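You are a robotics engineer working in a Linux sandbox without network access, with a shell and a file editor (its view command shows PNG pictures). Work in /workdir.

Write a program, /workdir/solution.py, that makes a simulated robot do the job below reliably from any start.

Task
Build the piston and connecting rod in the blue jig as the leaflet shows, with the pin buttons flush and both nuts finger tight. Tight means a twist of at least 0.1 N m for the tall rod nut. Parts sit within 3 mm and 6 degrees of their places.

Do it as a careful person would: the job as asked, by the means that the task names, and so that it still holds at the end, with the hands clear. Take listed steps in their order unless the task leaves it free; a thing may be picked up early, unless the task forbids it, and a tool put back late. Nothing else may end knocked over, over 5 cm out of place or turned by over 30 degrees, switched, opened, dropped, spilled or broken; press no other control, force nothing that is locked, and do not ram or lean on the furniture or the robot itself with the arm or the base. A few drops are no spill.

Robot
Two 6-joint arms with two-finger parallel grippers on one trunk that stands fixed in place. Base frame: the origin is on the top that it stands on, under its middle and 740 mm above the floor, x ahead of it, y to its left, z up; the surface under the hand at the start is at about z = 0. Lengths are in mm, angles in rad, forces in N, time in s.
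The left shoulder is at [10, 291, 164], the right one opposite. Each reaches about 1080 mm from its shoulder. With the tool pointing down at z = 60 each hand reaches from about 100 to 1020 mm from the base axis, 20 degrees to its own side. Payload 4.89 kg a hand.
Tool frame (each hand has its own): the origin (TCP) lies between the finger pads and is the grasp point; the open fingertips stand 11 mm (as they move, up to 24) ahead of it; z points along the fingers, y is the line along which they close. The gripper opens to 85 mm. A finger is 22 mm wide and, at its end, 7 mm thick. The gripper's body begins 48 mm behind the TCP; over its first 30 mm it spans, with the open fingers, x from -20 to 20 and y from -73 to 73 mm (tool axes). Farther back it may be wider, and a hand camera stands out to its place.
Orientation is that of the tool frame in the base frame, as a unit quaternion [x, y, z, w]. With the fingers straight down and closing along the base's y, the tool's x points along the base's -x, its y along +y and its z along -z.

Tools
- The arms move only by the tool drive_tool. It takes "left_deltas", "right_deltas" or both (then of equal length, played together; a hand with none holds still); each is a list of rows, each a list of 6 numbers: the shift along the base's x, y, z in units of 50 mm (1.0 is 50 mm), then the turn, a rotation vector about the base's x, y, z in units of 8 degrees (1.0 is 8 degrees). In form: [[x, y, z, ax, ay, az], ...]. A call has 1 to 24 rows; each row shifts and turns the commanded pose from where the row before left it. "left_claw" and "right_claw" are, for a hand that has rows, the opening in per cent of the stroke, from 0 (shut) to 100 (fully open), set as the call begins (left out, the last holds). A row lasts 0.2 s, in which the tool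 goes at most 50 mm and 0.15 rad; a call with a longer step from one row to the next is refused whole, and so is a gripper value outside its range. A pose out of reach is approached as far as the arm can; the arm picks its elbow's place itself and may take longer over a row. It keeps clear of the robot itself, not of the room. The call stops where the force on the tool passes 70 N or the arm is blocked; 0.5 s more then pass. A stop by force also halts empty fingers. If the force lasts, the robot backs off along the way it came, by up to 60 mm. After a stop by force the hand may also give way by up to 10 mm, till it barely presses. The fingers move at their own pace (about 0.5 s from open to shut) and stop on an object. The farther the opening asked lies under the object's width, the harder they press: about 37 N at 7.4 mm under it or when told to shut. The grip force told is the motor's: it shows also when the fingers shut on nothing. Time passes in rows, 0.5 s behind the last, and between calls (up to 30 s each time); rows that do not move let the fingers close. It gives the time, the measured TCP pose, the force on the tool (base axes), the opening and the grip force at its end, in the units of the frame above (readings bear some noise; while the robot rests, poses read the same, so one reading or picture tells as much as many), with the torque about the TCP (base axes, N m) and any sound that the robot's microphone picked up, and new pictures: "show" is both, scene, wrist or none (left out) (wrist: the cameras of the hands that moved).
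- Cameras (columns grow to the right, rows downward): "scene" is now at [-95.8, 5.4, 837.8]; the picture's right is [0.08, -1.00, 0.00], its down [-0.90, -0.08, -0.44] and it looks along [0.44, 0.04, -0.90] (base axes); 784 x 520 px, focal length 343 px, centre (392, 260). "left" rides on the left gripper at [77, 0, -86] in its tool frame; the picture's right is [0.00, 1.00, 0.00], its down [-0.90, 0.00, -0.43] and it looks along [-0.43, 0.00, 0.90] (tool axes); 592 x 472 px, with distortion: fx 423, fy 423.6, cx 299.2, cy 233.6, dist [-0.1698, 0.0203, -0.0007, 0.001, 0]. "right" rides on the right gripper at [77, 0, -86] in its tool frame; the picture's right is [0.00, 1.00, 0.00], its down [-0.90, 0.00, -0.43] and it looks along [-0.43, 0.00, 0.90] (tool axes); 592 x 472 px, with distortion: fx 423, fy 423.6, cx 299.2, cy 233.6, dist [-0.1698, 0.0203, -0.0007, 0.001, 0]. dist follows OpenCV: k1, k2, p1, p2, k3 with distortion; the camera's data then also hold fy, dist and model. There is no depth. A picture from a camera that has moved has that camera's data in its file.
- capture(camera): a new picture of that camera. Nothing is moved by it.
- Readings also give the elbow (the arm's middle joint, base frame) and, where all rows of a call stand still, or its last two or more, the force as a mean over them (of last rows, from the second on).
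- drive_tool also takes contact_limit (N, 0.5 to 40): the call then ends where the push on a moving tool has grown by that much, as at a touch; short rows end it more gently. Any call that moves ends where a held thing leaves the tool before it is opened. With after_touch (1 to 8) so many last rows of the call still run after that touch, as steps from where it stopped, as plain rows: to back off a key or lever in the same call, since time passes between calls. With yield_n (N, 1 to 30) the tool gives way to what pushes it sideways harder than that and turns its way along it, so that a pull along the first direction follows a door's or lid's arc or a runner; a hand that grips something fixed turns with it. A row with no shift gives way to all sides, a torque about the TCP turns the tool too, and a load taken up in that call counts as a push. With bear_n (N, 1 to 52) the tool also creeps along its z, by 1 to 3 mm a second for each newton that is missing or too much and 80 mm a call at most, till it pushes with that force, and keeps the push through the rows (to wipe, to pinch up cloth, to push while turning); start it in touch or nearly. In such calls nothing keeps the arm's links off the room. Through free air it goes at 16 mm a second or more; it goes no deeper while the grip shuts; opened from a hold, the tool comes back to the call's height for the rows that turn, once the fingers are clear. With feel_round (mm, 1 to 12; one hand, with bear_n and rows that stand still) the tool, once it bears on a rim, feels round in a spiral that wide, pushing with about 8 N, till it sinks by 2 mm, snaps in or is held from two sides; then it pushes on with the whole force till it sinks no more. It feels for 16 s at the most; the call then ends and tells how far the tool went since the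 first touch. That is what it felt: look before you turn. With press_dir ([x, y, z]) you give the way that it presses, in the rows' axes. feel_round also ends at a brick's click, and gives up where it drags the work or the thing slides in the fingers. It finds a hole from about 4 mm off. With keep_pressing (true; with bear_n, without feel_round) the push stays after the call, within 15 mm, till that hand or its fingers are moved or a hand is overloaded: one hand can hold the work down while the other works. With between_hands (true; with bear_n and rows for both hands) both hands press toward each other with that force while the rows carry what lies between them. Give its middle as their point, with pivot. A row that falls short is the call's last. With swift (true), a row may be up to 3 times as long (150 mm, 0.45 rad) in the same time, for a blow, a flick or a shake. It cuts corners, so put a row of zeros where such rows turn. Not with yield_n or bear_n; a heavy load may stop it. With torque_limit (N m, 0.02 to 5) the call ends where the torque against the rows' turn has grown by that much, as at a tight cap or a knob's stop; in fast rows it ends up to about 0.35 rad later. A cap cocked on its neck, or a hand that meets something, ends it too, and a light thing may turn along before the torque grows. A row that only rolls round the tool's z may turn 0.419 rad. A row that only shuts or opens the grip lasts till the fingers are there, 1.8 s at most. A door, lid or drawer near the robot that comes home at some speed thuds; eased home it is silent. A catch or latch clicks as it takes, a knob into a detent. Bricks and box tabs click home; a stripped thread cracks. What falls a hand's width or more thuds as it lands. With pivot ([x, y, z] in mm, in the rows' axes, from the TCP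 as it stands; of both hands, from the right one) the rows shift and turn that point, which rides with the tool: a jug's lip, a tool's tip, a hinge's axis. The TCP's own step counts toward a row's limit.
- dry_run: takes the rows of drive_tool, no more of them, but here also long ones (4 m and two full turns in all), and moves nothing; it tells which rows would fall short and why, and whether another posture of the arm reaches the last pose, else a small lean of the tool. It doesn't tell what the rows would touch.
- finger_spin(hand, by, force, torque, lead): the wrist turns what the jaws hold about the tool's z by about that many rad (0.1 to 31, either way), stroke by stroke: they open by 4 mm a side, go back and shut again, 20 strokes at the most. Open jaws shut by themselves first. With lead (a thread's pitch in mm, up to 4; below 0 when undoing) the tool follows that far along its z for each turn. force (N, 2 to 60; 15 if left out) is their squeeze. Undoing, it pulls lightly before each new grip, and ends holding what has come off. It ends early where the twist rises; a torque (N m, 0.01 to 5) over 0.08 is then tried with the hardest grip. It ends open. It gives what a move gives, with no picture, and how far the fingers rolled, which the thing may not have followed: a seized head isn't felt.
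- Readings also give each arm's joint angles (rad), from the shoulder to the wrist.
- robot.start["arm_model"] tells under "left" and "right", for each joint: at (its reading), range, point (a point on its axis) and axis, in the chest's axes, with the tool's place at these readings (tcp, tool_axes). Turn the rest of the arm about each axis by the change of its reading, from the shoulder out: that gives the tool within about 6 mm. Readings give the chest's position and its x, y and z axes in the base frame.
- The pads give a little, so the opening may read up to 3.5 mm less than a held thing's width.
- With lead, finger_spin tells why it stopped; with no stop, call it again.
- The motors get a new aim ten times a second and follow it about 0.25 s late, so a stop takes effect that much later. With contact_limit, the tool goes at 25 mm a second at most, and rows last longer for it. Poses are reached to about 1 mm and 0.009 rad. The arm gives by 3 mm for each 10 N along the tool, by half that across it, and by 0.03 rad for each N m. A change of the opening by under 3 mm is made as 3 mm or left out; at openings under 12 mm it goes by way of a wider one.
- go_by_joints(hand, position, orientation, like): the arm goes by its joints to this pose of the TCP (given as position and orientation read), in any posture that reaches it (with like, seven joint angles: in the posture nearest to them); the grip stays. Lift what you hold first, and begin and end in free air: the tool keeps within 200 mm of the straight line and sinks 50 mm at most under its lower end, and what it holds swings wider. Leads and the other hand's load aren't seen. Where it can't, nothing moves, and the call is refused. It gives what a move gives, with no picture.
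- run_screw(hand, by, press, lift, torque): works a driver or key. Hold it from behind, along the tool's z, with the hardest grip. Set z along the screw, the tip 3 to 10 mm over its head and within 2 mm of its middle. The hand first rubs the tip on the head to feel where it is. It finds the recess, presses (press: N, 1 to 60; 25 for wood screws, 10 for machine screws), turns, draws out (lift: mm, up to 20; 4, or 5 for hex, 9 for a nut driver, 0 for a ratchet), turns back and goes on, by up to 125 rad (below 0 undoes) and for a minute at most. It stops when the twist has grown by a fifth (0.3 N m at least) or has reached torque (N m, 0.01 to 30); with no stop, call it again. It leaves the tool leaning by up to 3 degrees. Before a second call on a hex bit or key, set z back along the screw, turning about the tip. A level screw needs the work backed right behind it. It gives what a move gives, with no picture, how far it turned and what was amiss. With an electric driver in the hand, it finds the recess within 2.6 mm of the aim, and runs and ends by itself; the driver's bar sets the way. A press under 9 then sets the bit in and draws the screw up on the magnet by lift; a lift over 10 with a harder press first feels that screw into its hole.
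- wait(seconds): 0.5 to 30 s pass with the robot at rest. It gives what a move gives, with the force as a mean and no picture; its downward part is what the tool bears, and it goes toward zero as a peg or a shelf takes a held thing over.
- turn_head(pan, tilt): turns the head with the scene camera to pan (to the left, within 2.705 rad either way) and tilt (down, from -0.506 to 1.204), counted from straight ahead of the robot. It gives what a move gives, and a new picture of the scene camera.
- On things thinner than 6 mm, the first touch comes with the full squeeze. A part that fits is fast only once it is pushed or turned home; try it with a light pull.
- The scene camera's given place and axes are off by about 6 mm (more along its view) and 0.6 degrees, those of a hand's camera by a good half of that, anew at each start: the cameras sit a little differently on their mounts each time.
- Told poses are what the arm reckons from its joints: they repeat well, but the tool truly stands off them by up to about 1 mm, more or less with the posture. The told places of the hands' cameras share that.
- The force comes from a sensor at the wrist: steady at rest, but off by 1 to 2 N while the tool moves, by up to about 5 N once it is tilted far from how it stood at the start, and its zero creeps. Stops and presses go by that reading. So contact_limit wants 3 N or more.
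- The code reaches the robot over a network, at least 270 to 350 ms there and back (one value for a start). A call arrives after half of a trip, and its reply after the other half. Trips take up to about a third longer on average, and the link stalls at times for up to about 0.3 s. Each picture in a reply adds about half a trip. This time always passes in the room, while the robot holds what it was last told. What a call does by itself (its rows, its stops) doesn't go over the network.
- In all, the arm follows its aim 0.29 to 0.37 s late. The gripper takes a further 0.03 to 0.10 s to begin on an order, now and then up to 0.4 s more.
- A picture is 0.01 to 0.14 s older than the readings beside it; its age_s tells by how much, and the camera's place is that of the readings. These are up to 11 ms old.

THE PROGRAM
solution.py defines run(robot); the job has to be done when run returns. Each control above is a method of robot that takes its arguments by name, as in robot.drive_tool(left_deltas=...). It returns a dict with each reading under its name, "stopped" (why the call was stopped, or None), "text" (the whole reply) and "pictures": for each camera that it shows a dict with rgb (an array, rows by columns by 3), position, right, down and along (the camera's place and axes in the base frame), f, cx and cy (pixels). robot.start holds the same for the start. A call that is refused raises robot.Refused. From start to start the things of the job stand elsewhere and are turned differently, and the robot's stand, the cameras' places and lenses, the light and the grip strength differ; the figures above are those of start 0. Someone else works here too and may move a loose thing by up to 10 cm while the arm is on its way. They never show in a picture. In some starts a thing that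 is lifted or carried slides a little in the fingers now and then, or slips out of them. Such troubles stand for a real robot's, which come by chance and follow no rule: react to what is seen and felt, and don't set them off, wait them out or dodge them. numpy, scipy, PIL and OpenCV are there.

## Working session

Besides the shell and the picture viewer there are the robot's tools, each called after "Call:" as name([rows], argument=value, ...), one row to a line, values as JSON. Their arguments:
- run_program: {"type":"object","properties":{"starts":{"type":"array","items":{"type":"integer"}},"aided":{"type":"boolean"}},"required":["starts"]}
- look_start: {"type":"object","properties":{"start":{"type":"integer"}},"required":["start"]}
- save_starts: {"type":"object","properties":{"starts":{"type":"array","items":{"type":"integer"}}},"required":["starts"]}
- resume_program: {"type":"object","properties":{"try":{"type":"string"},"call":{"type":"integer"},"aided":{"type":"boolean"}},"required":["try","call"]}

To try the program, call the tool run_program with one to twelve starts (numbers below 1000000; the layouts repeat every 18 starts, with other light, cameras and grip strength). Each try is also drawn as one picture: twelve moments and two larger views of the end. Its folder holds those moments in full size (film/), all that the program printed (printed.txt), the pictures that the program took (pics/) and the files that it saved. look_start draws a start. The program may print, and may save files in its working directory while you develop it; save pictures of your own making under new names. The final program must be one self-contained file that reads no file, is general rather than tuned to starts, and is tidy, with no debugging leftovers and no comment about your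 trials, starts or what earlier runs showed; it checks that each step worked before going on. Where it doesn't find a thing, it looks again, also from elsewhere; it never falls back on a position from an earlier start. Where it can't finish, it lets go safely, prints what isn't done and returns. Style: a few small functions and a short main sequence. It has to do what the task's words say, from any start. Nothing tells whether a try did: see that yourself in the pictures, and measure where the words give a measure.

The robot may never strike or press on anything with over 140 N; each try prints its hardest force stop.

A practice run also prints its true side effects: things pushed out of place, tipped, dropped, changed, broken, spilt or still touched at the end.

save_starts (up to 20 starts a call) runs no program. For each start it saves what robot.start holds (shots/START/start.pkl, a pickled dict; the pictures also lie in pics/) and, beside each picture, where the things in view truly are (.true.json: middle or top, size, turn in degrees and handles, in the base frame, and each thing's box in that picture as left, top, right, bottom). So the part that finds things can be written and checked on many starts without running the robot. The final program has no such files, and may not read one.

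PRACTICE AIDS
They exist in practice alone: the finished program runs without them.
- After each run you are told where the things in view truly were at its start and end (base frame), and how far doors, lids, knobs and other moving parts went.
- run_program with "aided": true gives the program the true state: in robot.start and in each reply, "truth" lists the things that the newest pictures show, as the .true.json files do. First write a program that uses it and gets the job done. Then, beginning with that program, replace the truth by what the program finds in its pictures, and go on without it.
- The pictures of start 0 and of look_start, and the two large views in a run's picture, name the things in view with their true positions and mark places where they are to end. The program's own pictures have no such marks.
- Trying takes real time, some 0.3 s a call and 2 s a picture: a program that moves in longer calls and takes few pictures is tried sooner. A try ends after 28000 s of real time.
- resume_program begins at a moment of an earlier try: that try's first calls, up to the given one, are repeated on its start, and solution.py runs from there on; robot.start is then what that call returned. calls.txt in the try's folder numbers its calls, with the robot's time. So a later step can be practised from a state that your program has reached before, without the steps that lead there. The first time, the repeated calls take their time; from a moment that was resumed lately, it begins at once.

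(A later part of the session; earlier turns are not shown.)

```bash
cd /workdir && cat src/10_geometry.py src/20_models.py src/25_robot.py src/40_arms.py
```

```text
"""Builds the piston and connecting rod in the blue jig, in the leaflet's order.

Lengths are in mm and angles in degrees; a pose is a 4 x 4 matrix. In the frames of the jig and of
the parts, x runs from tower to tower, y along the white line and z up.
"""
import heapq
from collections import namedtuple
from contextlib import suppress
from functools import cache, cached_property
from itertools import chain, islice, product

import cv2
import numpy as np
from numpy.linalg import inv, norm
from scipy.spatial import Delaunay, KDTree
from scipy.spatial.distance import cdist
from scipy.spatial.transform import Rotation


class Setback(Exception):
    """Something went wrong that another attempt may put right."""


class Unfinished(Exception):
    """The job cannot go on."""


# ---------------------------------------------------------------- poses

def frame(position=(0, 0, 0), axes=np.eye(3)):
    pose = np.eye(4)
    pose[:3, :3], pose[:3, 3] = axes, position
    return pose


def shift(x=0, y=0, z=0):
    return frame((x, y, z))


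def twist(v):
    """The pose for a shift v[:3] and a rotation vector v[3:]."""
    return frame(v[:3], cv2.Rodrigues(np.radians(np.asarray(v[3:], float)))[0])


def turn(axis, angle):
    return twist(np.eye(6)[3 + "xyz".index(axis)] * angle)


def step_between(a, b):
    """The shift and the rotation vector, along the base's axes, that lead from pose a to pose b."""
    return np.r_[b[:3, 3] - a[:3, 3], np.degrees(Rotation.from_matrix(b[:3, :3] @ a[:3, :3].T).as_rotvec())]


def stepped(pose, step):
    return frame(pose[:3, 3] + step[:3], twist(step)[:3, :3] @ pose[:3, :3])


def apart(a, b):
    """The distance and the angle between two poses."""
    step = step_between(a, b)
    return norm(step[:3]), norm(step[3:])


def line(a, b, pace=45):
    """The poses on the straight way from a to b, each a row of the drive tool from the last."""
    step = step_between(a, b)
    count = int(max(1, np.ceil(norm(step[:3]) / pace), np.ceil(norm(step[3:]) / 8.2)))
    return [stepped(a, step * k / count) for k in range(1, count + 1)]


def raised(pose, height):
    return shift(z=max(height - pose[2, 3], 0)) @ pose


def apply(pose, points):
    return np.asarray(points, float) @ pose[:3, :3].T + pose[:3, 3]


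def unit(v):
    return v / (norm(v, axis=-1, keepdims=True) + 1e-12)


def heading(v):
    return np.degrees(np.arctan2(v[1], v[0]))


def wrap(angle, period=360):
    return (angle + period / 2) % period - period / 2


# ---------------------------------------------------------------- shapes

class Shape:
    """A solid, as edges (two ends, the normals of the two faces) and as triangles that hide things."""

    def __init__(self, edges=(), sharp=(), triangles=()):
        self.edges = np.asarray(edges, float).reshape(-1, 4, 3)
        self.sharp = np.asarray(sharp, bool)
        self.triangles = np.asarray(triangles, float).reshape(-1, 3, 3)

    def __add__(self, other):
        return Shape(np.r_[self.edges, other.edges], np.r_[self.sharp, other.sharp],
                     np.r_[self.triangles, other.triangles])

    def at(self, pose):
        edges = self.edges @ pose[:3, :3].T
        edges[:, :2] += pose[:3, 3]
        return Shape(edges, self.sharp, apply(pose, self.triangles))

    def twice(self):
        return self + self.at(turn("z", 180))

    def cloud(self, gap):
        """Points about `gap` apart all over the skin."""
        a, b, c = self.triangles.transpose(1, 0, 2)
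        corners = np.repeat(self.triangles, 1 + (2 * norm(np.cross(b - a, c - a), axis=1) / gap ** 2).astype(int), 0)
        points = np.einsum("ij,ijk->ik", np.random.default_rng(0).dirichlet([0.6] * 3, len(corners)), corners)
        return points[np.unique(np.round(points / gap) @ (1e8, 1e4, 1), return_index=True)[1]]


def loft(rings, ends=True):
    """The skin over closed outlines that run anticlockwise as seen from the last of them."""
    a = np.asarray(rings, float)
    b = np.roll(a, -1, 1)
    side = unit(np.cross(b[1:] - a[:-1], a[1:] - b[:-1]))
    axis = unit(np.cross(a - a.mean(1, keepdims=True), b - a).sum((0, 1)))
    end = np.broadcast_to(axis, a[:1].shape)
    face = np.r_[-end, side, end]
    edges = np.r_[np.stack([a, b, face[:-1], face[1:]], 2).reshape(-1, 4, 3),
                  np.stack([a[:-1], a[1:], side, np.roll(side, 1, 1)], 2).reshape(-1, 4, 3)]
    triangles = [np.stack([a[:-1], b[:-1], b[1:]], 2), np.stack([a[:-1], b[1:], a[1:]], 2)]
    for ring in (a[0], a[-1]) if ends else ():
        flat = (ring @ np.linalg.svd(axis[None])[2][1:].T).astype(np.float32)
        triangles += [ring[t] for t in Delaunay(flat, qhull_options="QJ").simplices
                      if cv2.pointPolygonTest(flat, flat[t].mean(0).tolist(), False) > 0]
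    sharp = (edges[:, 2] * edges[:, 3]).sum(1) < np.cos(np.radians(35))
    return Shape(edges, sharp, np.concatenate([t.reshape(-1, 3, 3) for t in triangles]))


def box(x0, x1, y0, y1, z0, z1):
    return loft([[(x0, y0, z), (x1, y0, z), (x1, y1, z), (x0, y1, z)] for z in (z0, z1)])


def arc(radius, start, end, count):
    return [(radius * np.cos(a), radius * np.sin(a)) for a in np.radians(np.linspace(start, end, count))]


def lathe(profile, sides=24, ends=True):
    """A (radius, z) profile turned about z."""
    return loft([[(x, y, z) for x, y in arc(r, 0, 360, sides + 1)[:-1]] for r, z in profile], ends)


def slab(outline, y0, y1):
    """An anticlockwise (x, z) outline drawn out along y."""
    return loft([[(x, y, z) for x, z in outline] for y in (y1, y0)])


def bar(a, b, radius):
    """A round bar from a to b with its ends drawn out."""
    along = np.linalg.svd((b - a)[None])[2][::-1].T
    length = (b - a) @ along[:, 2]
    ends = sorted([-0.7 * radius * np.sign(length), length + 0.7 * radius * np.sign(length)])
    return lathe([(radius, z) for z in ends], 8).at(frame(a, along))


def stroke(points, normals):
    """A line on a face: a painted mark or a hole's rim."""
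    points = np.asarray(points, float)
    normals = np.broadcast_to(normals, points.shape)[:-1]
    return Shape(np.stack([points[:-1], points[1:], normals, normals], 1), np.ones(len(normals)))


def rim(radius, z, facing=1):
    return stroke([(x, y, z) for x, y in arc(radius, 0, 360, 21)], (0, 0, facing))


# ---------------------------------------------------------------- the things of the job

ALONG_Y = turn("x", -90)
PISTON_RADIUS, PIN_HALF, STUD_X, STUD_TOP, CAP_SEAT = 28.0, 21.2, 28.6, 33.2, 19.8
JIG_FLOOR, PIN_LEVEL, SPLIT_LEVEL = 36.0, 62.9, 151.0


def jig_shape():
    cheek = [(10.5, 131), (16.9, 131), (16.9, 142.8), (12.5, 142.8), (10.5, 138.2)]
    half = (slab([(35.6, 10), (50, 10), (50, 131), (31.1, 131), (31.1, 120.1), (35.6, 120.1)], -16.9, 16.9)
            + slab([(37.6, 131), (50, 131), (50, 142.8), (39.7, 142.8), (37.6, 138.2)], -10.5, 10.5)
            + slab(cheek, 31.1, 50).at(turn("z", -90)) + slab(cheek, -50, -31.1).at(turn("z", 90)))
    for side in (-1, 1):
        half += lathe([(5.8, 10), (5.8, 13.8)], 6).at(shift(55.4, side * 51.3))
        half += stroke([(side * 1.2, 35.2, 10.05), (side * 1.2, 61, 10.05)], (0, 0, 1))
    return (half.twice() + box(-65.6, 65.6, -61.8, 61.8, 0, 10) + box(-35.1, 35.1, -35.1, 35.1, 10, JIG_FLOOR)
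            + lathe([(33.9, JIG_FLOOR), (33.9, 41.9), (30, 41.9), (30, JIG_FLOOR)], 40, False))


def piston_shape():
    x, z = np.array(arc(8.2, 0, 360, 25)).T
    y = np.sqrt(PISTON_RADIUS ** 2 - x * x)
    boss = lathe([(7.5, 10.6), (12, 10.6), (12, 24.6)], 20, False).at(shift(z=26.9) @ ALONG_Y)
    bore = stroke(np.c_[x, y + 0.05, z + 26.9], unit(np.c_[x, y, 0 * x]))
    wall = lathe([(PISTON_RADIUS, 0), (PISTON_RADIUS, 48), (24.6, 48), (24.6, 8)], 40, False)
    return wall + (boss + bore).twice() + Shape(triangles=lathe([(27, 0), (27, 8)], 12).triangles)


def rod_shape():
    big_end = slab([(-37, 0), (-37, -19.8)] + arc(24.5, 234, 306, 7) + [(37, -19.8), (37, 0)]
                   + arc(19.2, 360, 180, 15), -10, 10)
    shank = slab([(-11.8, -22), (-7, -79), (7, -79), (11.8, -22)], -5.5, 5.5)
    eye = lathe([(8, -9.2), (12.1, -9.2), (12.1, 9.2), (8, 9.2)], 20, False).at(shift(z=-88) @ ALONG_Y)
    stud = lathe([(3.85, 0), (3.85, STUD_TOP - 1.5), (2.75, STUD_TOP)], 14).at(shift(STUD_X))
    return big_end + shank + eye + stud.twice()


def pin_shape():
    profile = [(4.2, -PIN_HALF), (6.4, -PIN_HALF), (7.05, 1.4 - PIN_HALF)]
    return lathe(profile + [(r, -z) for r, z in profile[::-1]], 24, False).at(ALONG_Y) + Shape(
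        triangles=lathe([(6, 2 - PIN_HALF), (6, PIN_HALF - 2)], 8).at(ALONG_Y).triangles)


def shell_shape():
    def band(inner, outer, y0, y1):
        return slab(arc(outer, 180, 360, 15) + arc(inner, 360, 180, 15), y0, y1)
    return band(16.9, 19, -11.1, 11.1) + band(16.9, 23.5, 11.1, 12.6).twice()


def cap_shape():
    half = [(36.7, 0), (36.7, CAP_SEAT)] + arc(24.8, 53, 69, 3) + [(8.9, 34.8)]
    holes = (rim(4.4, CAP_SEAT + 0.05) + rim(4.4, -0.05, -1)).at(shift(STUD_X)).twice()
    return slab(half + [(-x, z) for x, z in half[::-1]] + arc(19, 180, 0, 15), -9.8, 9.8) + holes


def nut_shape():
    hexagon = lathe([(7.55, 2), (7.55, 15.4)], 6)
    return lathe([(8.3, 0), (8.3, 1.5), (6.5, 2.3)], 20) + hexagon + rim(4.1, 15.45) + rim(4.1, -0.05, -1)


def rack_shape():
    post = (box(27.3, 47.9, -19.7, 19.7, 9.8, 95) + box(38, 47.9, -19.7, 19.7, 95, 102)
            + box(27.3, 38, 11.7, 19.7, 95, 102) + box(27.3, 38, -19.7, -11.7, 95, 102))
    return box(-52, 52, -34, 34, 0, 9.8) + post.twice()


def vee_block(x, y, half, top, mouth, thick):
    outline = [(-half, 12), (half, 12), (half, top), (mouth, top), (0, top - mouth), (-mouth, top), (-half, top)]
    return slab(outline, -thick / 2, thick / 2).at(shift(x, y))


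def button_post(x, y):
    return box(x - 9, x + 9, y - 6, y + 6, 12, 47)


SHAPES = {
    "jig": jig_shape(),
    "rack": rack_shape(),
    "pin board": box(-55, 55, -48, 48, 0, 12) + vee_block(28, 0, 17, 37.4, 9, 12) + button_post(-30, 12.2),
    "bearing board": (box(-85, 85, -95, 95, 0, 12) + vee_block(45, 55, 26.8, 39.3, 18.7, 14)
                      + vee_block(45, -5, 29, 38.7, 21, 14) + button_post(-55, 72.4)),
    "stand": lathe([(50, 0), (50, 48), (36, 50), (36, 92)]) + box(-130, 74, -27, 27, 92, 108),
    "leaflet": slab([(-96, 4), (80, 4), (60, 269), (56, 269)], -210, 210),
    "piston": piston_shape(),
    "rod": rod_shape(),
    "pin": pin_shape(),
    "button": lathe([(7, 0), (7, 4.7), (4.2, 4.7), (3.4, 16.4)], 20).at(ALONG_Y),
    "shell": shell_shape(),
    "gauge": lathe([(16.7, -13), (16.7, 13)], 32).at(ALONG_Y),
    "cap": cap_shape(),
    "nut": nut_shape(),
}

# Where the holders keep their parts.
KEPT = {
    "rod": ("rack", shift(z=114.5)),
    "pin": ("pin board", shift(28, 0, 38.3)),
    "first button": ("pin board", shift(-30, 0.2, 37.6) @ turn("x", 4)),
    "second button": ("bearing board", shift(-55, 60.4, 37.6) @ turn("x", 4)),
    "lower shell": ("bearing board", shift(45, -5, 44.3)),
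    "gauge": ("bearing board", shift(45, 55, 44.3)),
    "upper shell": ("bearing board", shift(45, -60, 12) @ turn("y", 180)),
}


def kind_of(name):
    return name if name in SHAPES else name.split()[-1]


def shape_of(name):
    return SHAPES[kind_of(name)]


@cache
def skin(kind, fine):
    """Balls (x, y, z, radius) that cover a thing: mere points if fine, else few and with some slack."""
    size = norm(np.ptp(SHAPES[kind].triangles, axis=(0, 1)))
    gap = max(1.2, size / 150) if fine else max(7, size / 25)
    points = SHAPES[kind].cloud(gap)
    return np.c_[points, np.full(len(points), 0 if fine else 0.6 * gap)]


def skin_at(name, pose, fine=False):
    balls = skin(kind_of(name), fine)
    return np.c_[apply(pose, balls[:, :3]), balls[:, 3]]


# ---------------------------------------------------------------- the robot's shape

SIDES = {"left": 1, "right": -1}
ARM_BASE = np.array([60.0, 420.0, 164.0])
UPPER_ARM, FOREARM, SIDE_STEP, WRIST_LINK, HAND_LENGTH, WIDE_OPEN = 425, 392, 134, 100, 242, 85
DOWN = turn("y", 180)
CAMERA = frame((77, 0, -86), np.array([[0, 1, 0], [-0.9019, 0, -0.432], [-0.432, 0, 0.9019]]).T)
MAST = (np.array([11.0, 0, 107]), np.array([-170.0, 0, 830]), 20)
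HUGE = 1e8
TABLE = np.array([[0, 0, -HUGE, HUGE]])


def tip_reach(opening):
    """How far the fingertips stand ahead of the TCP."""
    return np.sqrt(57.5 ** 2 - (opening / 2 - 5.5) ** 2) - 33


def hand_boxes(opening):
    """Half of the hand, as x, y and z ranges in the tool's frame: pad, its back, knuckle, palm, links, camera."""
    y, tip = opening / 2, tip_reach(opening)
    return np.array([(-11, 11, y, y + 7.5, tip - 37.5, tip), (-7.5, 7.5, y + 7.5, y + 13.5, tip - 45, tip - 6),
                     (-19, 19, y + 2, y + 33, tip - 60, tip - 40), (-20, 20, 0, 41, -80, -48),
                     (-15, 15, 41, max(62, y + 31), -78, -48), (-55, 101, 0, 16, -120, -84)])


def finger_shape(opening):
    """What the hand's own camera sees of it."""
    y, tip = opening / 2, tip_reach(opening)
    link = loft([[(x, b + d, z) for x, d in ((-20, 0), (20, 0), (20, 24), (-20, 24))]
                 for b, z in ((3, -80), (y + 1, tip - 40))])
    return (box(*hand_boxes(opening)[0]) + box(-8, 8, y + 7.5, y + 14.5, tip - 40, tip - 5)
            + box(-19, 19, y + 2, y + 35, tip - 60, tip - 36) + link).twice()


def mirrored(pose, side):
    mirror = np.diag([1, SIDES[side], 1, 1])
    return mirror @ pose @ mirror


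def posture_of(side, pose):
    """The arm's swing, the wrist's reach and height from the shoulder, and the hand's pitch, lean and roll."""
    pose = mirrored(pose, side)
    x, z = pose[:3, 0], pose[:3, 2]
    wrist = pose[:3, 3] - HAND_LENGTH * z - ARM_BASE
    swing = np.arctan2(wrist[1], wrist[0]) + np.arcsin(min(SIDE_STEP / norm(wrist[:2]), 1))
    ahead, outward = np.array([[np.cos(swing), np.sin(swing), 0], [-np.sin(swing), np.cos(swing), 0]])
    link = unit(np.cross(z, outward))
    wrist -= WRIST_LINK * link
    hand = np.arctan2(-link[2], link @ ahead), np.arcsin(z @ outward), np.arctan2(np.cross(link, x) @ z, -link @ x)
    return np.r_[np.degrees(swing), wrist @ ahead, wrist[2], np.degrees(hand)]


def pose_of(side, posture):
    swing, reach, height, pitch, lean, roll = posture
    wrist = frame(ARM_BASE) @ turn("z", swing) @ shift(reach, -SIDE_STEP, height) @ turn("y", pitch)
    hand = shift(WRIST_LINK) @ turn("x", lean) @ turn("z", roll) @ DOWN @ shift(z=HAND_LENGTH)
    return mirrored(wrist @ hand, side)


def within_range(posture):
    _, reach, height, _, _, roll = posture
    return abs(roll) < 171 and reach > 0 and 157 < np.hypot(reach, height) < 795


def links(side, pose):
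    """The arm as bars (two ends, radius): base, shoulder, upper arm, elbow, forearm, wrist, hand."""
    swing, reach, height = posture_of(side, pose)[:3]
    span = np.hypot(reach, height)
    rise = np.arctan2(height, reach) + np.arccos(
        np.clip((UPPER_ARM ** 2 + span ** 2 - FOREARM ** 2) / (2 * UPPER_ARM * span), -1, 1))
    x, z = UPPER_ARM * np.cos(rise), UPPER_ARM * np.sin(rise)
< truncated lines 375-397 >
...itial=99)


def swing_limits(side, pose, things):
    """How far an arm can swing before its shoulder's housing meets something tall, or might."""
    swing = posture_of(side, pose)[0]
    if "rack" not in things:
        return -165, max(swing, -5) + 1
    balls = np.concatenate([skin_at(*thing) for thing in things.items()])
    tall = balls[balls[:, 2] > 105, :2] * (1, SIDES[side]) - ARM_BASE[:2]
    met = heading(tall[norm(tall, axis=1) < 222].T) + 90
    return min(met[met < swing].max(initial=-185) + 20, swing - 1), max(met[met >= swing].min(initial=185) - 20, swing + 1)


class Room:
    """What one arm has to keep clear of: the things, the wall behind the leaflet, the mast and the other arm."""

    def __init__(self, side, things, swings, other_links):
        self.side, self.things, self.swings, self.known = side, {"stand": np.eye(4), **things}, swings, {}
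        leaflet = things["leaflet"][0, 3]
        wall = (leaflet + np.sign(leaflet) * (120 + HUGE), 0, 0, HUGE)
        self.bounds = np.r_[[wall], balls_along([MAST] + other_links)]
        self.rough = np.concatenate([TABLE] + [skin_at(*thing) for thing in self.things.items()])

    @cached_property
    def fine(self):
        points = [skin_at(*thing, True)[:, :3] for thing in self.things.items()]
        return KDTree(np.concatenate([np.zeros((0, 3))] + points), balanced_tree=False)

    def clearance(self, pose, opening, load=None):
        """How near the hand and its load come to the things; -99 where the arm cannot stand so."""
        posture = posture_of(self.side, pose)
        if not (within_range(posture) and self.swings[0] < posture[0] < self.swings[1]):
            return -99
        boxes = hand_boxes(opening) if load is None else np.r_[hand_boxes(opening), [load]]
        bars = links(self.side, pose)
        arm = balls_along(bars[2:8])[3:]
        if min(*box_gaps(boxes, pose, np.r_[self.bounds, balls_along(bars[:3])]), ball_gap(arm, self.bounds)) < 12:
            return -99
        near = self.rough[norm(self.rough[:, :3] - pose[:3, 3], axis=1) - self.rough[:, 3] < 220]
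        gaps = np.r_[box_gaps(boxes, pose, near), ball_gap(arm, self.rough[::3]) + 3]
        for index in np.flatnonzero(gaps[:-1] < 4) if gaps.min() > -9 else ():
            gaps[index] = min(self.fine_gap(boxes[index], pose), 8)
        return gaps.min()

    def fine_gap(self, box, pose):
        middles = apply(pose, box.reshape(3, 2).mean(1) * [(1, 1, 1), (1, -1, 1)])
        near = self.fine.query_ball_point(middles, norm(box[1::2] - box[::2]) / 2 + 6)
        points = self.fine.data[np.concatenate(near).astype(int)]
        return box_gaps(box[None], pose, np.r_[TABLE, np.c_[points, np.zeros(len(points))]])[0]

    def crowding(self, poses, opening, least=0.3):
        """The cost of a tight fit at these poses: infinite where less than `least` is left."""
        cost = 0
        for pose in poses:
            key = np.round(pose * 50).astype(int).tobytes(), opening
                self.known[key] = self.clearance(pose, opening)
            if self.known[key] < least:
                return np.inf
            cost = max(cost, 60 / (1 + max(self.known[key], 0)))
        return cost

    def route(self, start, goal, opening, load):
        """The lowest clear way up, across and down to the goal, or None."""
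        roll = posture_of(self.side, start)[5]
        start = start @ turn("z", SIDES[self.side] * (roll - np.clip(roll, -170, 170)))
        for height in np.arange(max(min(start[2, 3], goal[2, 3]), 110), 600, 30):
            top = raised(goal, height)
            way = [raised(start, height)] + across_to(self.side, raised(start, height), top)
            if all(self.clearance(pose, opening, load) > 22 for pose in way[len(way) // 2::-1] + way[len(way) // 2:]):
                clear = all(self.clearance(pose, opening) > 0 for pose in line(top, goal, 30))
                return way + [top, goal] if clear else None
        return None


def across_to(side, start, goal):
    """The poses on the way from posture to posture, which leads round the base and unwinds the wrist."""
    a, b = posture_of(side, start), posture_of(side, goal)
    poses = [pose_of(side, posture) for posture in np.linspace(a, b, 9)]
    count = max(max(apart(p, q) / np.array([44, 8])) for p, q in zip(poses, poses[1:]))
    return [pose_of(side, posture) for posture in np.linspace(a, b, 2 + int(8 * count))[1:]]


# ---------------------------------------------------------------- moving and looking

ROW_UNITS = np.array([50, 50, 50, 8, 8, 8])
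ASIDE, FAR_ASIDE, PARKING_HEIGHT = 20, 120, 600


class Arm:
    """One arm, with what it was last told, what it holds and how its camera sits."""

    def __init__(self, robot, side):
        self.robot, self.side, self.reading = robot, side, robot.start
        self.bias, self.mount = np.eye(4), np.eye(4)
        self.aim, self.opening = self.pose, self.width
        self.holds = self.grip = self.exit = None
        self.busy = False

    @property
    def pose(self):
        axes = Rotation.from_quat(self.reading[self.side + "_orientation"]).as_matrix()
        return self.bias @ frame(self.reading[self.side + "_position"], axes)

    @property
    def width(self):
        return self.reading[self.side + "_width"]

    @property
    def parked(self):
        return posture_of(self.side, self.aim)[2] > PARKING_HEIGHT - 30

    @property
    def load(self):
        """The box about the held part, in the tool's frame."""
        if self.holds is None:
            return None
        points = skin_at(self.holds, inv(self.grip))[:, :3]
        return np.c_[points.min(0) - 2, points.max(0) + 2].ravel()

    def rows(self, poses):
        steps = [step_between(a, b) / ROW_UNITS for a, b in zip([self.aim] + poses, poses)]
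        return {self.side + "_deltas": np.array(steps).tolist()}

    def drive(self, poses, opening=None, **limits):
        """Plays one row for each pose. Gives the reason if the robot stopped."""
        self.opening = self.opening if opening is None else min(opening, WIDE_OPEN)
        claw = {self.side + "_claw": 100 * self.opening / WIDE_OPEN} if opening is not None else {}
        self.reading = self.robot.drive_tool(**self.rows(poses), **claw, **limits)
        miss = step_between(poses[-1], self.pose)
        lost = self.reading["stopped"] or norm(miss[:3]) > 3 or norm(miss[3:]) > 2
        self.aim = self.pose if lost else stepped(poses[-1], miss * (0 if limits else 0.5))
        watch(self, poses, limits)  # dev
        return self.reading["stopped"]

    def glide(self, poses, pace=45, **limits):
        """Moves through the poses on straight lines. Gives the reason if the robot stopped."""
        poses = [p for a, b in zip([self.aim] + poses, poses) for p in line(a, b, pace)]
        while poses:
            poses = line(self.aim, poses[0], 49) + poses[1:]
            if self.drive(poses[:24], **limits):
                return self.reading["stopped"]
            poses = poses[24:]
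        return None

    def move(self, poses, pace=45, **limits):
        """Glides to the last pose, or raises a setback."""
        stopped = self.glide(poses, pace, **limits)
        if stopped or apart(self.pose, poses[-1])[0] > 5:
            raise Setback(f"the {self.side} arm did not get there ({(stopped or 'it fell short')[:100]})")

    def settle(self, pose):
        for _ in range(3):
            if any(np.greater(apart(self.pose, pose), (0.6, 0.5))):
                self.move([pose], 10)

    def set_jaws(self, opening):
        self.drive([self.aim], opening)

    def back_off(self):
        """Leaves a tight place by the way that was noted on entering it."""
        if self.exit is not None:
            self.glide([frame(self.exit[:3, 3], self.aim[:3, :3])], 5, contact_limit=25)
        self.exit, self.busy = None, False

    def fault(self, poses):
        """Why the arm could not go through the poses, if so."""
        try:
            reply = self.robot.dry_run(**self.rows(poses))
        except self.robot.Refused as refusal:
            return str(refusal)
        return None if "every row is in reach" in reply else reply["text"]


class Cell:
    """The two arms and what is known of the things about them."""

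    def __init__(self, robot):
        self.robot = robot
        self.arms = [Arm(robot, side) for side in SIDES]
        self.things, self.last_seen = {}, {}
        self.kept, self.built = list(KEPT), []
        self.chance = np.random.default_rng(0)

    def parts_in(self, holder):
        return [name for name in self.kept if KEPT[name][0] == holder]

    def place(self, name, pose):
        self.things[name] = self.last_seen[name] = pose
        for part in self.parts_in(name):
            self.place(part, pose @ KEPT[part][1])

    def forget(self, name):
        self.kept = [part for part in self.kept if part != name]
        for thing in [name] + self.parts_in(name):
            self.things.pop(thing, None)

    def shape(self, name):
        """A thing's shape, with the parts that it keeps."""
        return sum((shape_of(part).at(KEPT[part][1]) for part in self.parts_in(name)), shape_of(name))

    def solid(self, names=None, without=()):
        """The known things, or some of them, as one shape."""
        names = self.things if names is None else names
        return sum((shape_of(name).at(self.things[name]) for name in names if name not in without), Shape())

    def other(self, arm):
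        return self.arms[arm is self.arms[0]]

    def free_arms(self):
        return [arm for arm in self.arms if not arm.busy and arm.holds is None]

    def parking(self, arm, swing):
        """Where a hand will be once it has been asked to swing aside."""
        now = posture_of(arm.side, arm.aim)[0]
        swing = min(swing, swing_limits(arm.side, arm.aim, self.things)[1] - 3)
        if arm.busy or arm.parked and now > swing - 3:
            return arm.aim
        return pose_of(arm.side, (max(swing, now), 330, PARKING_HEIGHT, 0, 0, 0))

    def room(self, arm, swing=FAR_ASIDE, without=()):
        """The room that an arm has once the other has swung aside; with no swing, the other stays."""
        other = self.other(arm)
        things = {name: pose for name, pose in self.things.items() if name not in without}
        return Room(arm.side, things, swing_limits(arm.side, arm.aim, things),
                    links(other.side, other.aim if swing is None else self.parking(other, swing)))

    def look(self, arm):
        reply = self.robot.capture(camera=arm.side)
        view = View(reply["pictures"][arm.side])
        view.opening, view.tool = arm.width, arm.bias @ view.told @ inv(CAMERA)
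        view.pose = arm.bias @ view.told @ arm.mount
        bars = [MAST] + links(arm.side, arm.pose)[:3] + links(self.other(arm).side, self.other(arm).pose)
        keep(view, arm, self, reply)  # dev
        fingers = finger_shape(arm.width).at(view.tool)
        view.blind = sum((bar(*link) for link in bars), SHAPES["stand"] + fingers).triangles
        return view


def cheapest(options, surcharge):
    """Yields options (cost, ...) by their cost plus a surcharge, of which it works out as few as it can."""
    waiting = []
    for index, (cost, *option) in enumerate(sorted(options, key=lambda option: option[0])):
        while waiting and waiting[0][0] <= cost:
            yield heapq.heappop(waiting)[2]
        cost += surcharge(*option) if cost < np.inf else 0
        if cost < np.inf:
            heapq.heappush(waiting, (cost, index, (cost, *option)))
    yield from (option for _, _, option in sorted(waiting))


def follow(arm, route, opening=None):
    """Goes up first, so that the corner is not cut and the jaws open in free air."""
    if apart(arm.aim, route[0])[0] > 3:
        arm.move(route[:1])
    if opening is not None and opening != arm.opening:
        arm.set_jaws(opening)
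    arm.move(route[1:])


def park(cell, arm, swing=ASIDE):
    goal = cell.parking(arm, swing)
    if goal is not arm.aim:
        route = cell.room(arm, None).route(arm.aim, goal, arm.width, arm.load)
        if route is None:
            arm.glide([shift(z=20) @ arm.aim], contact_limit=15)
            raise Setback(f"the {arm.side} arm has no way out")
        follow(arm, route)


def travel(cell, arm, goal, opening=None, then=()):
    """Takes the hand to the goal, provided that it can go on to the poses in `then`. Tells whether it did."""
    width = arm.width if opening is None else opening
    for swing in (ASIDE, FAR_ASIDE):
        room = cell.room(arm, swing)
        route = room.route(arm.aim, goal, width, arm.load)
        if route is None or any(room.clearance(pose, width) == -99 for pose in then):
            continue
        park(cell, cell.other(arm), swing)
        trial = route[:1] + route[-2:0:-(len(route) // 5 + 1)][::-1] + [goal]
        for pose in then:
            leg = across_to(arm.side, trial[-1], pose)
            trial += leg[::-max(len(leg) // 4 + 1, 6)][::-1]
        fault = arm.fault(trial[:24])
        if fault is None:
            follow(arm, route, opening)
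            return True
        note("fault", arm.side, fault[:150])  # dev
        if "other arm" not in fault:
            break
    return False


def look_at(cell, target, distance, yaw=None, slant=0, arms=None):
    """A picture of the target, taken as nearly as can be with the hand at this yaw and the sight at this slant."""
    def camera_stops(arm):
        room, roll = cell.room(arm), posture_of(arm.side, arm.aim)[5]
        for turned, slanted, farther in product(range(0, 360, 30), {slant, 0, 20, 35}, (0, 100)):
            sight = frame(target) @ turn("z", turned) @ turn("y", -slanted) @ shift(z=distance + farther)
            pose = sight @ turn("y", 15) @ DOWN @ frame(-CAMERA[:3, 3])
            change = abs(posture_of(arm.side, pose)[5] - roll) / 8 if yaw is None else abs(wrap(turned - yaw))
            yield change + abs(slanted - slant) + farther / 2 + effort(arm, target), arm, room, pose, sight[:3, 3]

    def blocked(arm, room, pose, eye):
        sight = np.c_[np.linspace(0.9 * target + 0.1 * eye, eye, 12), np.zeros(12)]
        free = (room.clearance(pose, WIDE_OPEN) > 22
                and ball_gap(sight, np.r_[room.bounds, balls_along(links(arm.side, pose)[:3])]) > 10)
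        return 100 * hidden(eye, target[None] + (0, 0, 8), cover)[0] if free else np.inf

    cover = (cell.solid() + SHAPES["stand"]).triangles
    stops = (stop for arm in arms or cell.free_arms() for stop in camera_stops(arm))
    for _, arm, _, pose, _ in islice(cheapest(stops, blocked), 12):
        if travel(cell, arm, pose, WIDE_OPEN):
            return [cell.look(arm)]
    return []


def effort(arm, place):
    """The cost of using this arm at this place: for coming out of its parking, and for reaching across."""
    return 30 * arm.parked + 0.2 * max(-place[1] * SIDES[arm.side], 0)
```

```bash
cd /workdir && cat src/50_find.py src/60_plan.py src/90_main.py src/dev.py
```

```text
# ---------------------------------------------------------------- getting to know the bench

INNER_STOPS, OUTER_STOPS = (np.array([(390, y, 0), (110, y, 0), (110, -y, 0), (390, -y, 0)], float) for y in (110, 330))
CERTAIN, SURE, LIKELY = 0.55, 0.4, 0.22


def around(place, span):
    return np.clip(place[:2] + np.array([[-span], [span]]), *BENCH)


def tour(cell, stops, arms=None):
    return [view for stop in stops for view in look_at(cell, stop, 430, arms=arms)]


def searches(cell, name):
    """Where to look for a thing next, and which part of the bench to search then: near its last place, then all."""
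    if name in cell.last_seen:
        place = np.r_[np.clip(cell.last_seen[name][:2, 3], *BENCH), 0]
        yield [place], around(place, 140)
        yield [place + step for step in ((90, 90, 0), (-90, 90, 0), (-90, -90, 0), (90, -90, 0))], around(place, 260)
    yield np.r_[OUTER_STOPS[:2], INNER_STOPS, OUTER_STOPS[2:]], BENCH
    yield [np.array([x, y, 0.0]) for x, y in ((560, -330), (250, -220), (-120, -150), (-120, 150), (250, 220), (560, 330))], BENCH


def look_closely(cell, name, pose, views, haunts):
    """Locates a thing anew about a pose, in close views, which it adds to the others."""
    shape = cell.shape(name)
    place, distance = apply(pose, middle(shape)), 200 + np.ptp(shape.triangles, axis=(0, 1)).max()
    close = [view for yaw in (-60, 60) for view in look_at(cell, place, distance, yaw, 20)]
    views += close
    haunts = [haunt for haunt in haunts if apart(haunt, pose)[0] < 25]
    pose, quality = locate(name, shape, close, cell.solid(), around(place, 20), haunts)
    note("closely", name, pose, quality)  # dev
    return pose, quality * (kind_of(name) != "button" or any(shows_brass(view, pose) for view in close))


def find(cell, name, views, haunts=()):
    """Finds a thing in the views or in new ones, which it adds to them. Unless it is certain, it looks closely."""
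    shape = cell.shape(name)
    for stops, corners in chain([((), BENCH)] if views else [], searches(cell, name)):
        views += tour(cell, stops)
        refuted = []
        for _ in range(3):
            pose, quality = locate(name, shape, views, cell.solid(), corners, haunts, refuted)
            note("locate", name, pose, quality)  # dev
            if quality < LIKELY:
                break
            if quality < CERTAIN or len(stops):
                refuted.append(apply(pose, middle(shape)))
                pose, quality = look_closely(cell, name, pose, views, haunts)
            if quality > SURE:
                return cell.place(name, pose)
    raise Unfinished(f"the {name} was not found")


def set_up(cell, arm, views):
    """Finds how an arm's camera sits and how the arm errs, so that it sees the jig at its place on z = 0."""
    jig, new = cell.things["jig"], []
    for yaw, slant in ((-80, 30), (0, 10), (80, 30), (-150 * SIDES[arm.side], 20)):
        new += look_at(cell, jig[:3, 3] + (0, 0, 60), 360, yaw, slant, [arm])
    mount, seen = calibrate(new, jig) if len(new) > 1 else (None, None)
    if mount is None or fit(SHAPES["jig"], seen, new, [0.01] * 6, reaches=(2,))[1] < SURE:
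        raise Setback(f"the {arm.side} camera does not agree with the jig")
    if views:
        cell.place("jig", shift(z=-seen[2, 3]) @ seen)
    arm.mount, arm.bias = mount, frame(cell.things["jig"][:3, 3] - seen[:3, 3])
    arm.aim = arm.bias @ arm.aim
    note("set up", arm.side, seen, arm.bias[:3, 3])  # dev
    for view in views + new:
        view.pose, view.field = arm.bias @ view.told @ mount, None
    return views + new


def find_jig(cell, arm):
    """Finds the jig roughly, with one arm. Gives the views."""
    views = []
    for stops in (INNER_STOPS, INNER_STOPS * (1, 0, 1) + (60, 0, 0)):
        views += tour(cell, stops * (1, SIDES[arm.side], 1), [arm])
        pose, quality = locate("jig", SHAPES["jig"], views, cell.solid(["leaflet"]))
        note("jig", pose, quality)  # dev
        if quality > LIKELY:
            cell.place("jig", pose)
            return views
    raise Unfinished("the jig was not found")


def survey(cell):
    """Finds all things. The arm that is turned farther inward begins, as the rack may stand by a shoulder."""
    first, second = sorted(cell.arms, key=lambda arm: posture_of(arm.side, arm.aim)[0])
    for arm in cell.arms:
        arm.aim, arm.bias, arm.mount = inv(arm.bias) @ arm.aim, np.eye(4), np.eye(4)
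    cell.things.clear()
    cell.place("leaflet", locate_leaflet(View(cell.robot.start["pictures"]["scene"])))
    park(cell, second)
    views = set_up(cell, first, find_jig(cell, first))
    second.busy = True
    find(cell, "rack", views)
    second.busy = False
    views += set_up(cell, second, [])
    views += tour(cell, OUTER_STOPS * (1, SIDES[second.side], 1))
    cell.place("leaflet", fit_resting(SHAPES["leaflet"], cell.things["leaflet"], views, Shape(), False, 20)[0])
    for name in ("bearing board", "pin board", "piston", "cap", "first nut", "second nut"):
        find(cell, name, views)
    jig = cell.things["jig"]
    if (inv(jig) @ cell.things["pin board"])[1, 3] > 0:
        cell.place("jig", jig @ turn("z", 180))
    return True


# ---------------------------------------------------------------- choosing grasps

# A grasp is the tool's pose in a part's frame, with the part's width there and the opening to come with.
Grasp = namedtuple("Grasp", "pose width opening cost")
# A goal is a pose for a part, the way from there to where it sets out, and the things to take sight on.
Goal = namedtuple("Goal", "pose way guides cost")

UP = np.array([0.0, 0, 1])
HOVER, SPARE, MOST_TILT, SEATING_TILT = 40, 8, 56, 33
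HALF_TURNS = [UPRIGHT, turn("z", 180)]
ROLLS = [turn("y", angle) for angle in range(0, 360, 30)]
ROUND_ABOUT = {"pin": 1, "button": 1, "gauge": 1, "nut": 2}
SYMMETRIES = {"piston": HALF_TURNS, "rod": HALF_TURNS, "shell": HALF_TURNS, "cap": HALF_TURNS, "button": ROLLS,
              "pin": [a @ b for a in HALF_TURNS for b in ROLLS], "gauge": [a @ b for a in HALF_TURNS for b in ROLLS],
              "nut": [turn("z", angle) for angle in range(0, 360, 60)]}


def pinch(point, yaw, width, depths, offsets=(0,), cost=0, lean=0):
    """Yields the grasps all round a closing line, which runs along y unless it is turned by `yaw` or `lean`.

    The tips go past the point by one of the depths (the deeper, the more sliding the grasp outlasts),
    and the pads are set off to the side by one of the offsets."""
    line = frame(point) @ turn("z", yaw) @ turn("x", lean) @ DOWN
    for swing, depth, offset, flip in product(range(0, 360, 15), depths, offsets, HALF_TURNS):
        pose = line @ turn("y", swing) @ shift(offset, 0, depth - tip_reach(width)) @ flip
        for spare, extra in ((14, 0), (7, 10)):
            yield Grasp(pose, width, min(width + spare, WIDE_OPEN), cost + extra + abs(offset) + 3 * (depths[0] - depth))


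PINCHES = {
    "piston": [((0, 0, z), yaw, 56, (16, 8), (0,), abs(yaw) / 2) for z in (38, 12) for yaw in (0, -20, 20, -55, 55, 90)],
    "rod": [((0, 0, 12), 90, 64.8, (9,)), ((0, 0, -10), 90, 74, (3,), (0, -8, 8), 20)],
    "pin": [((0, -14.5, 0), 90, 14, (9,), (-7, 7)), ((0, -13, 0), 90, 14, (4,), (-7, 7), 20)],
    "button": [((0, 0.7, 0), 90, 14, (7,), (-8.5, 8.5)), ((0, 1.2, 0), 90, 14, (2.5,), (-8.5, 8.5), 20),
               ((0, 13, 0), 90, 7.6, (2,), (-7, 0, 7), 60)],
    "shell": [((x, 0, z), 0, 25.2, (9, 2.2), (0, -7, 7), abs(x)) for x, z in arc(20, 210, 330, 5)],
    "gauge": [((0, 0, 0), 0, 26, (5,)), ((0, -6, 0), 90, 33.4, (4,), (0, -7, 7), 30)],
    "cap": [((0, 0, 10), 90, 73.4, (7, 3), (0, -8, 8)), ((0, 0, 14), 90, 73.4, (3,), (-4, 4), 20),
            ((0, 0, 29), 0, 20, (4,), (0,), 10), ((0, 0, 31), 0, 20, (4,), (0, -7, 7), 18),
            ((0, 0, 25.1), 0, 19.3, (6,), (0,), 20, 90)],
    "nut": [((0, 0, 11.5), 0, 13, (7.5, 4), (0, -7, 7)), ((0, 0, 10), 90, 15, (3, 0), (0, -7, 7), 60),
            ((0, 0, 11.5), 90, 15, (0,), (-3.5, 3.5), 70),
            *(((0, 0, 10), yaw, 14, (0,), (-3, 3), 150, lean) for yaw in (-12, 12) for lean in (-2, 2))],
}


@cache
def grasps_of(kind):
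    grasps = (grasp._replace(pose=same @ grasp.pose)
              for way in PINCHES[kind] for grasp in pinch(*way) for same in SYMMETRIES[kind])
    return list({(np.round(grasp.pose * 20).astype(int).tobytes(), grasp.opening): grasp for grasp in grasps}.values())


def variants(name, goals):
    """The goals in all turns in which the part looks the same."""
    return [goal._replace(pose=goal.pose @ same) for goal in goals for same in SYMMETRIES[kind_of(name)]]


def tilts(parts, grasps, most):
    """The tool's tilt for each pose of a part and each grasp; infinite if too much, or if a tip meets the table."""
    x, y, z, height = np.einsum("mi,nij->jmn", np.array(parts)[:, 2], [grasp.pose for grasp in grasps])
    width = np.array([grasp.width for grasp in grasps])
    lowest = height + z * tip_reach(width) - 11 * abs(x) - (width / 2 + 7.5) * abs(y)
    angles = np.degrees(np.arccos(np.clip(-z, -1, 1)))
    return np.where((angles < most) & (lowest > -1), angles, np.inf)


def goal_costs(part, goals, grasps, slack=0):
    """For each goal and each grasp, the cost of taking a part there, leaving aside what is in the way."""
    most = [[slack + (SEATING_TILT if goal.guides else MOST_TILT)] for goal in goals]
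    return (tilts([goal.pose for goal in goals], grasps, most)
            + [[goal.cost + 0.05 * apart(part, goal.pose)[1]] for goal in goals])


def taking_cost(room, tool, grasp):
    hover = tool @ shift(z=-HOVER)
    return room.crowding([tool, tool @ shift(z=-15), hover, shift(z=60) @ hover], grasp.opening)


def putting_cost(room, goal, grip, width, least=0.3):
    """The cost of a tight fit at a goal, and of a camera that looks against the way in."""
    tool = goal.pose @ grip
    way_in = [frame(share * goal.way) @ tool for share in (0, 1, 0.5, 0.2)]
    way_out = [tool, tool @ shift(z=-HOVER), shift(z=60) @ tool @ shift(z=-HOVER)]
    cost = room.crowding(way_in, width, least) + 30 * max(-tool[:2, 0] @ unit(goal.way)[:2], 0)
    return cost + room.crowding(way_out, min(width + SPARE, WIDE_OPEN), least) if cost < np.inf else cost


def best_goals(room, goals, costs, grasp, least=0.3):
    """Yields the goals that a grasp serves, each with its whole cost, the best first."""
    options = [(costs[index], goals[index]) for index in np.argsort(costs)[:40]]
    return cheapest(options, lambda goal: putting_cost(room, goal, grasp.pose, grasp.width, least))


def plans(cell, name, goals, arms):
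    """Yields arm, grasp and goal by which a part can be taken to a goal: the best first, and no two alike."""
    def surcharge(arm, grasp, costs):
        tool, (room, cleared) = part @ grasp.pose, rooms[arm]
        if taking_cost(room, tool, grasp) + cleared.crowding([tool], grasp.width) == np.inf:
            return np.inf
        putting = next(best_goals(cleared, goals, costs, grasp), [np.inf])[0] - costs.min()
        return taking_cost(room, tool, grasp) + cleared.crowding([tool], grasp.width) + putting

    part, goals, grasps = cell.things[name], variants(name, goals), grasps_of(kind_of(name))
    taking = [(tilt + grasp.cost, grasp) for tilt, grasp in zip(tilts([part], grasps, MOST_TILT)[0], grasps) if tilt < np.inf]
    putting = goal_costs(part, goals, [grasp for _, grasp in taking]).T if taking else []
    options = ((cost + costs.min() + effort(arm, part[:3, 3]), arm, grasp, costs)
               for (cost, grasp), costs in zip(taking, putting) for arm in arms)
    rooms, offered = {arm: (cell.room(arm), cell.room(arm, without=[name])) for arm in arms}, set()
    for _, arm, grasp, costs in cheapest(options, surcharge):
        for _, goal in islice(best_goals(rooms[arm][1], goals, costs, grasp), 2):
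            likeness = arm, np.round(np.array([part, goal.pose]) @ grasp.pose * (3, 3, 3, 0.02)).astype(int).tobytes()
            if likeness not in offered:
                offered.add(likeness)
                yield arm, grasp, goal


def placings(cell, arm, goals):
    """Yields the goals that the held part can be taken to, the best first."""
    goals, grasp = variants(arm.holds, goals), Grasp(arm.grip, arm.width, arm.width, 0)
    costs = goal_costs(arm.pose @ inv(arm.grip), goals, [grasp], slack=4)[:, 0]
    return (goal for _, goal in best_goals(cell.room(arm), goals, costs, grasp, -1))


def spare_goals(cell, name, final):
    """Places to set a part down at, in order to take it anew: the better, the more it lies as it finally shall.

    Their costs hold some chance, so that a second attempt differs from the first."""
    def tightness(points, radius):
        free = cdist(points, taken[:, :points.shape[1]]).min(1) - radius
        return 2000 / np.clip(free, 0.1, 70)

    kind, shape = kind_of(name), shape_of(name)
    taken = np.concatenate([skin_at(*thing) for thing in cell.things.items() if thing[0] != name])
    spots = np.mgrid[150:411:20, -330:331:20].reshape(2, -1).T
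    costs = tightness(spots, norm(np.ptp(shape.triangles, axis=(0, 1))) / 2) + 0.1 * norm(spots - (330, 0), axis=1)
    goals = []
    while costs.min() < 200 and len(goals) < 150:
        spot, cost = spots[costs.argmin()], costs.min()
        costs[norm(spots - spot, axis=1) < 90] = np.inf
        for (attitude, _), yaw in product(RESTS[kind], range(0, 360, 30)):
            pose = shift(*spot) @ turn("z", yaw) @ resting(shape, attitude)
            top = max(((pose @ same)[:3, :3] @ final.pose[2, :3] for same in SYMMETRIES[kind]), key=lambda v: v[2])
            next_hand = pose[:3, 3] + 130 * unit(top + UP)
            goals.append(Goal(pose, 25 * UP, [], cost + 2.5 * np.degrees(np.arccos(np.clip(top[2], -1, 1)))
                              + min(tightness(next_hand[None], 40)[0], 100) + cell.chance.uniform(0, 15)))
    if name in KEPT and kind != "button" and KEPT[name][0] in cell.things:
        holder, seat = KEPT[name]
        goals.append(Goal(cell.things[holder] @ seat, (115 if kind == "rod" else 35) * UP, [holder], 30))
    return goals


# ---------------------------------------------------------------- the job

def recover(cell):
    for arm in cell.arms:
        with suppress(Setback):
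            check_hold(cell, arm)
        if arm.holds is None and arm.opening == 0:
            arm.set_jaws(arm.width + 4)
        arm.back_off()


def persist(cell, step, *parts):
    """Repeats a step until it tells that it is done."""
    trouble = "it would not come right"
    for _ in range(12):
        try:
            if step(cell, *parts):
                return
        except (Setback, cell.robot.Refused) as setback:
            trouble = setback
            note("SETBACK", setback)  # dev
            recover(cell)
    raise Unfinished(trouble)


def clear_hands(cell):
    """Sets down what is still held and parks both arms."""
    for arm in cell.arms:
        if arm.holds is not None and not put(cell, arm, spare_goals(cell, arm.holds, goal_of(cell, arm.holds))):
            return False
    for arm in sorted(cell.arms, key=lambda arm: -arm.aim[2, 3]):
        park(cell, arm)
    return True


def run(robot):
    cell = Cell(robot)
    steps = [("finding the things", survey), ("piston", install, "piston"), ("rod", install, "rod"),
             ("pin", fit_pin), ("pin buttons", fit_buttons),
             *((part, install, part) for part in ("lower shell", "gauge", "upper shell", "cap")),
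             *((nut, fit_nut, nut) for nut in ("first nut", "second nut")),
             ("pressing the buttons flush again", fit_buttons)]
    steps = resumed(cell, steps)  # dev
    try:
        while steps:
            checkpoint(cell, steps)  # dev
            persist(cell, *steps[0][1:])
            steps.pop(0)
    except Unfinished as reason:
        print(f"Stopped, as {reason}. Not done: {', '.join(step[0] for step in steps)}.")
        note("UNFINISHED", reason)  # dev
        recover(cell)
    try:
        persist(cell, clear_hands)
    except Unfinished:
        print("The hands could not be taken clear.")


import resource, pickle, os, time, traceback
LOG = []
STATE = dict(t=0, calls=0, pics=0, robot=None)
def fmt(a):
    if isinstance(a, np.ndarray) and a.shape == (4, 4):
        return "[%.1f %.1f %.1f | %.1f %.1f %.1f]" % tuple(step_between(np.eye(4), a))
    if isinstance(a, (np.ndarray, list, tuple)) and len(a) and not isinstance(a[0], str):
        return "(" + " ".join("%.2f" % x if abs(x) < 1 else "%.1f" % x for x in np.ravel(a)) + ")"
    if isinstance(a, (float, np.floating)):
        return "%.2f" % a
    return str(a)[:300]
def note(*args):
    with open("log.txt", "a") as f:
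        f.write("%6.1f " % STATE["t"] + " ".join(fmt(a) for a in args) + "\n")
def watch(arm, poses, limits):
    r = arm.reading; STATE["t"] = r["t"]
    with open("moves.txt", "a") as f:
        f.write("%6.1f %s n%d %s miss %s F %s w %.1f %s %s\n" % (r["t"], arm.side, len(poses), fmt(arm.pose), fmt(step_between(poses[-1], arm.pose)), fmt(r[arm.side + "_force"]), arm.width, limits or "", r["stopped"] or ""))
    if r["stopped"] and not limits:
        note("STOP", arm.side, arm.pose, r["stopped"])
    extra = [k for k in r if "sound" in k or "heard" in k or "micro" in k]
    if extra:
        note("SOUND", [str(r[k]) for k in extra])
TRUE_NAME = dict(piston="new piston", rod="connecting rod", pin="gudgeon pin", button="pin button", shell="bearing shell", gauge="crankpin gauge", cap="rod cap", nut="tall rod nut")
DISTURB = dict(size=0.0, done=set())
def disturbed(cell, end, way, goal):
    name = [a.holds for a in cell.arms if a.holds][0]
    seed = int(abs(cell.robot.start["left_position"][0] * 10))
    if not goal.guides or name in DISTURB["done"] or not DISTURB["size"] or seed % 3:
        return end
    DISTURB["done"].add(name)
    v = np.random.default_rng(seed + len(DISTURB["done"])).normal(size=3)
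    v = unit(v - way * (v @ way)) * DISTURB["size"]
    note("disturbed", v)
    return frame(v) @ end
def keep(view, arm, cell, reply):
    STATE["pics"] += 1
    truth, extra = reply.get("truth") or [], []
    if arm.holds:
        at = apply(view.tool @ inv(arm.grip), middle(shape_of(arm.holds)))
        same = [t for t in truth if t["name"] == TRUE_NAME[kind_of(arm.holds)] and "centre" in t]
        if same:
            t = min(same, key=lambda t: norm(t["centre"] - at))
            extra = ["TRUE-belief", t["centre"] - at, "tilt", t["tilt"], "yaw", t["yaw"]]
    elif "pin" in cell.built and 38 < arm.width < 42:
        J = inv(cell.things["jig"])
        extra = ["%s %.0f t%d" % (t["name"][-6:], apply(J, t["centre"])[1], t["tilt"]) for t in truth if t["name"] in ("new piston", "gudgeon pin", "pin button") and "centre" in t]
    note("pic", STATE["pics"], arm.side, *extra)
    os.makedirs("views", exist_ok=True)
    meta = {k: v for k, v in view.__dict__.items() if k not in ("image", "field", "blind")}
    pickle.dump(dict(meta=meta, truth=truth, things=dict(cell.things), holds=arm.holds, grip=arm.grip, side=arm.side, kept=list(cell.kept), built=list(cell.built),
                     poses={a.side: a.pose for a in cell.arms}), open("views/%03d.pkl" % STATE["pics"], "wb"))
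def checkpoint(cell, steps):
    note("=====", steps[0][0], "cpu", time.process_time(), "MB", resource.getrusage(resource.RUSAGE_SELF).ru_maxrss // 1024, time.strftime("%H:%M"))
    state = dict(left=len(steps), t=STATE["t"], things=cell.things, last_seen=cell.last_seen, kept=cell.kept, built=cell.built,
                 arms=[{k: v for k, v in arm.__dict__.items() if k not in ("robot", "reading")} for arm in cell.arms])
    pickle.dump(state, open("state%02d.pkl" % len(steps), "wb"))
RESUME = None
def resumed(cell, steps):
    if RESUME is None:
        return steps
    state = pickle.loads(RESUME)
    cell.things, cell.last_seen, cell.kept, cell.built = state["things"], state["last_seen"], state["kept"], state["built"]
    reading = cell.robot.wait(seconds=0.5)
    for arm, saved in zip(cell.arms, state["arms"]):
        arm.__dict__.update(saved); arm.reading = reading
    return steps[-state["left"]:]
```

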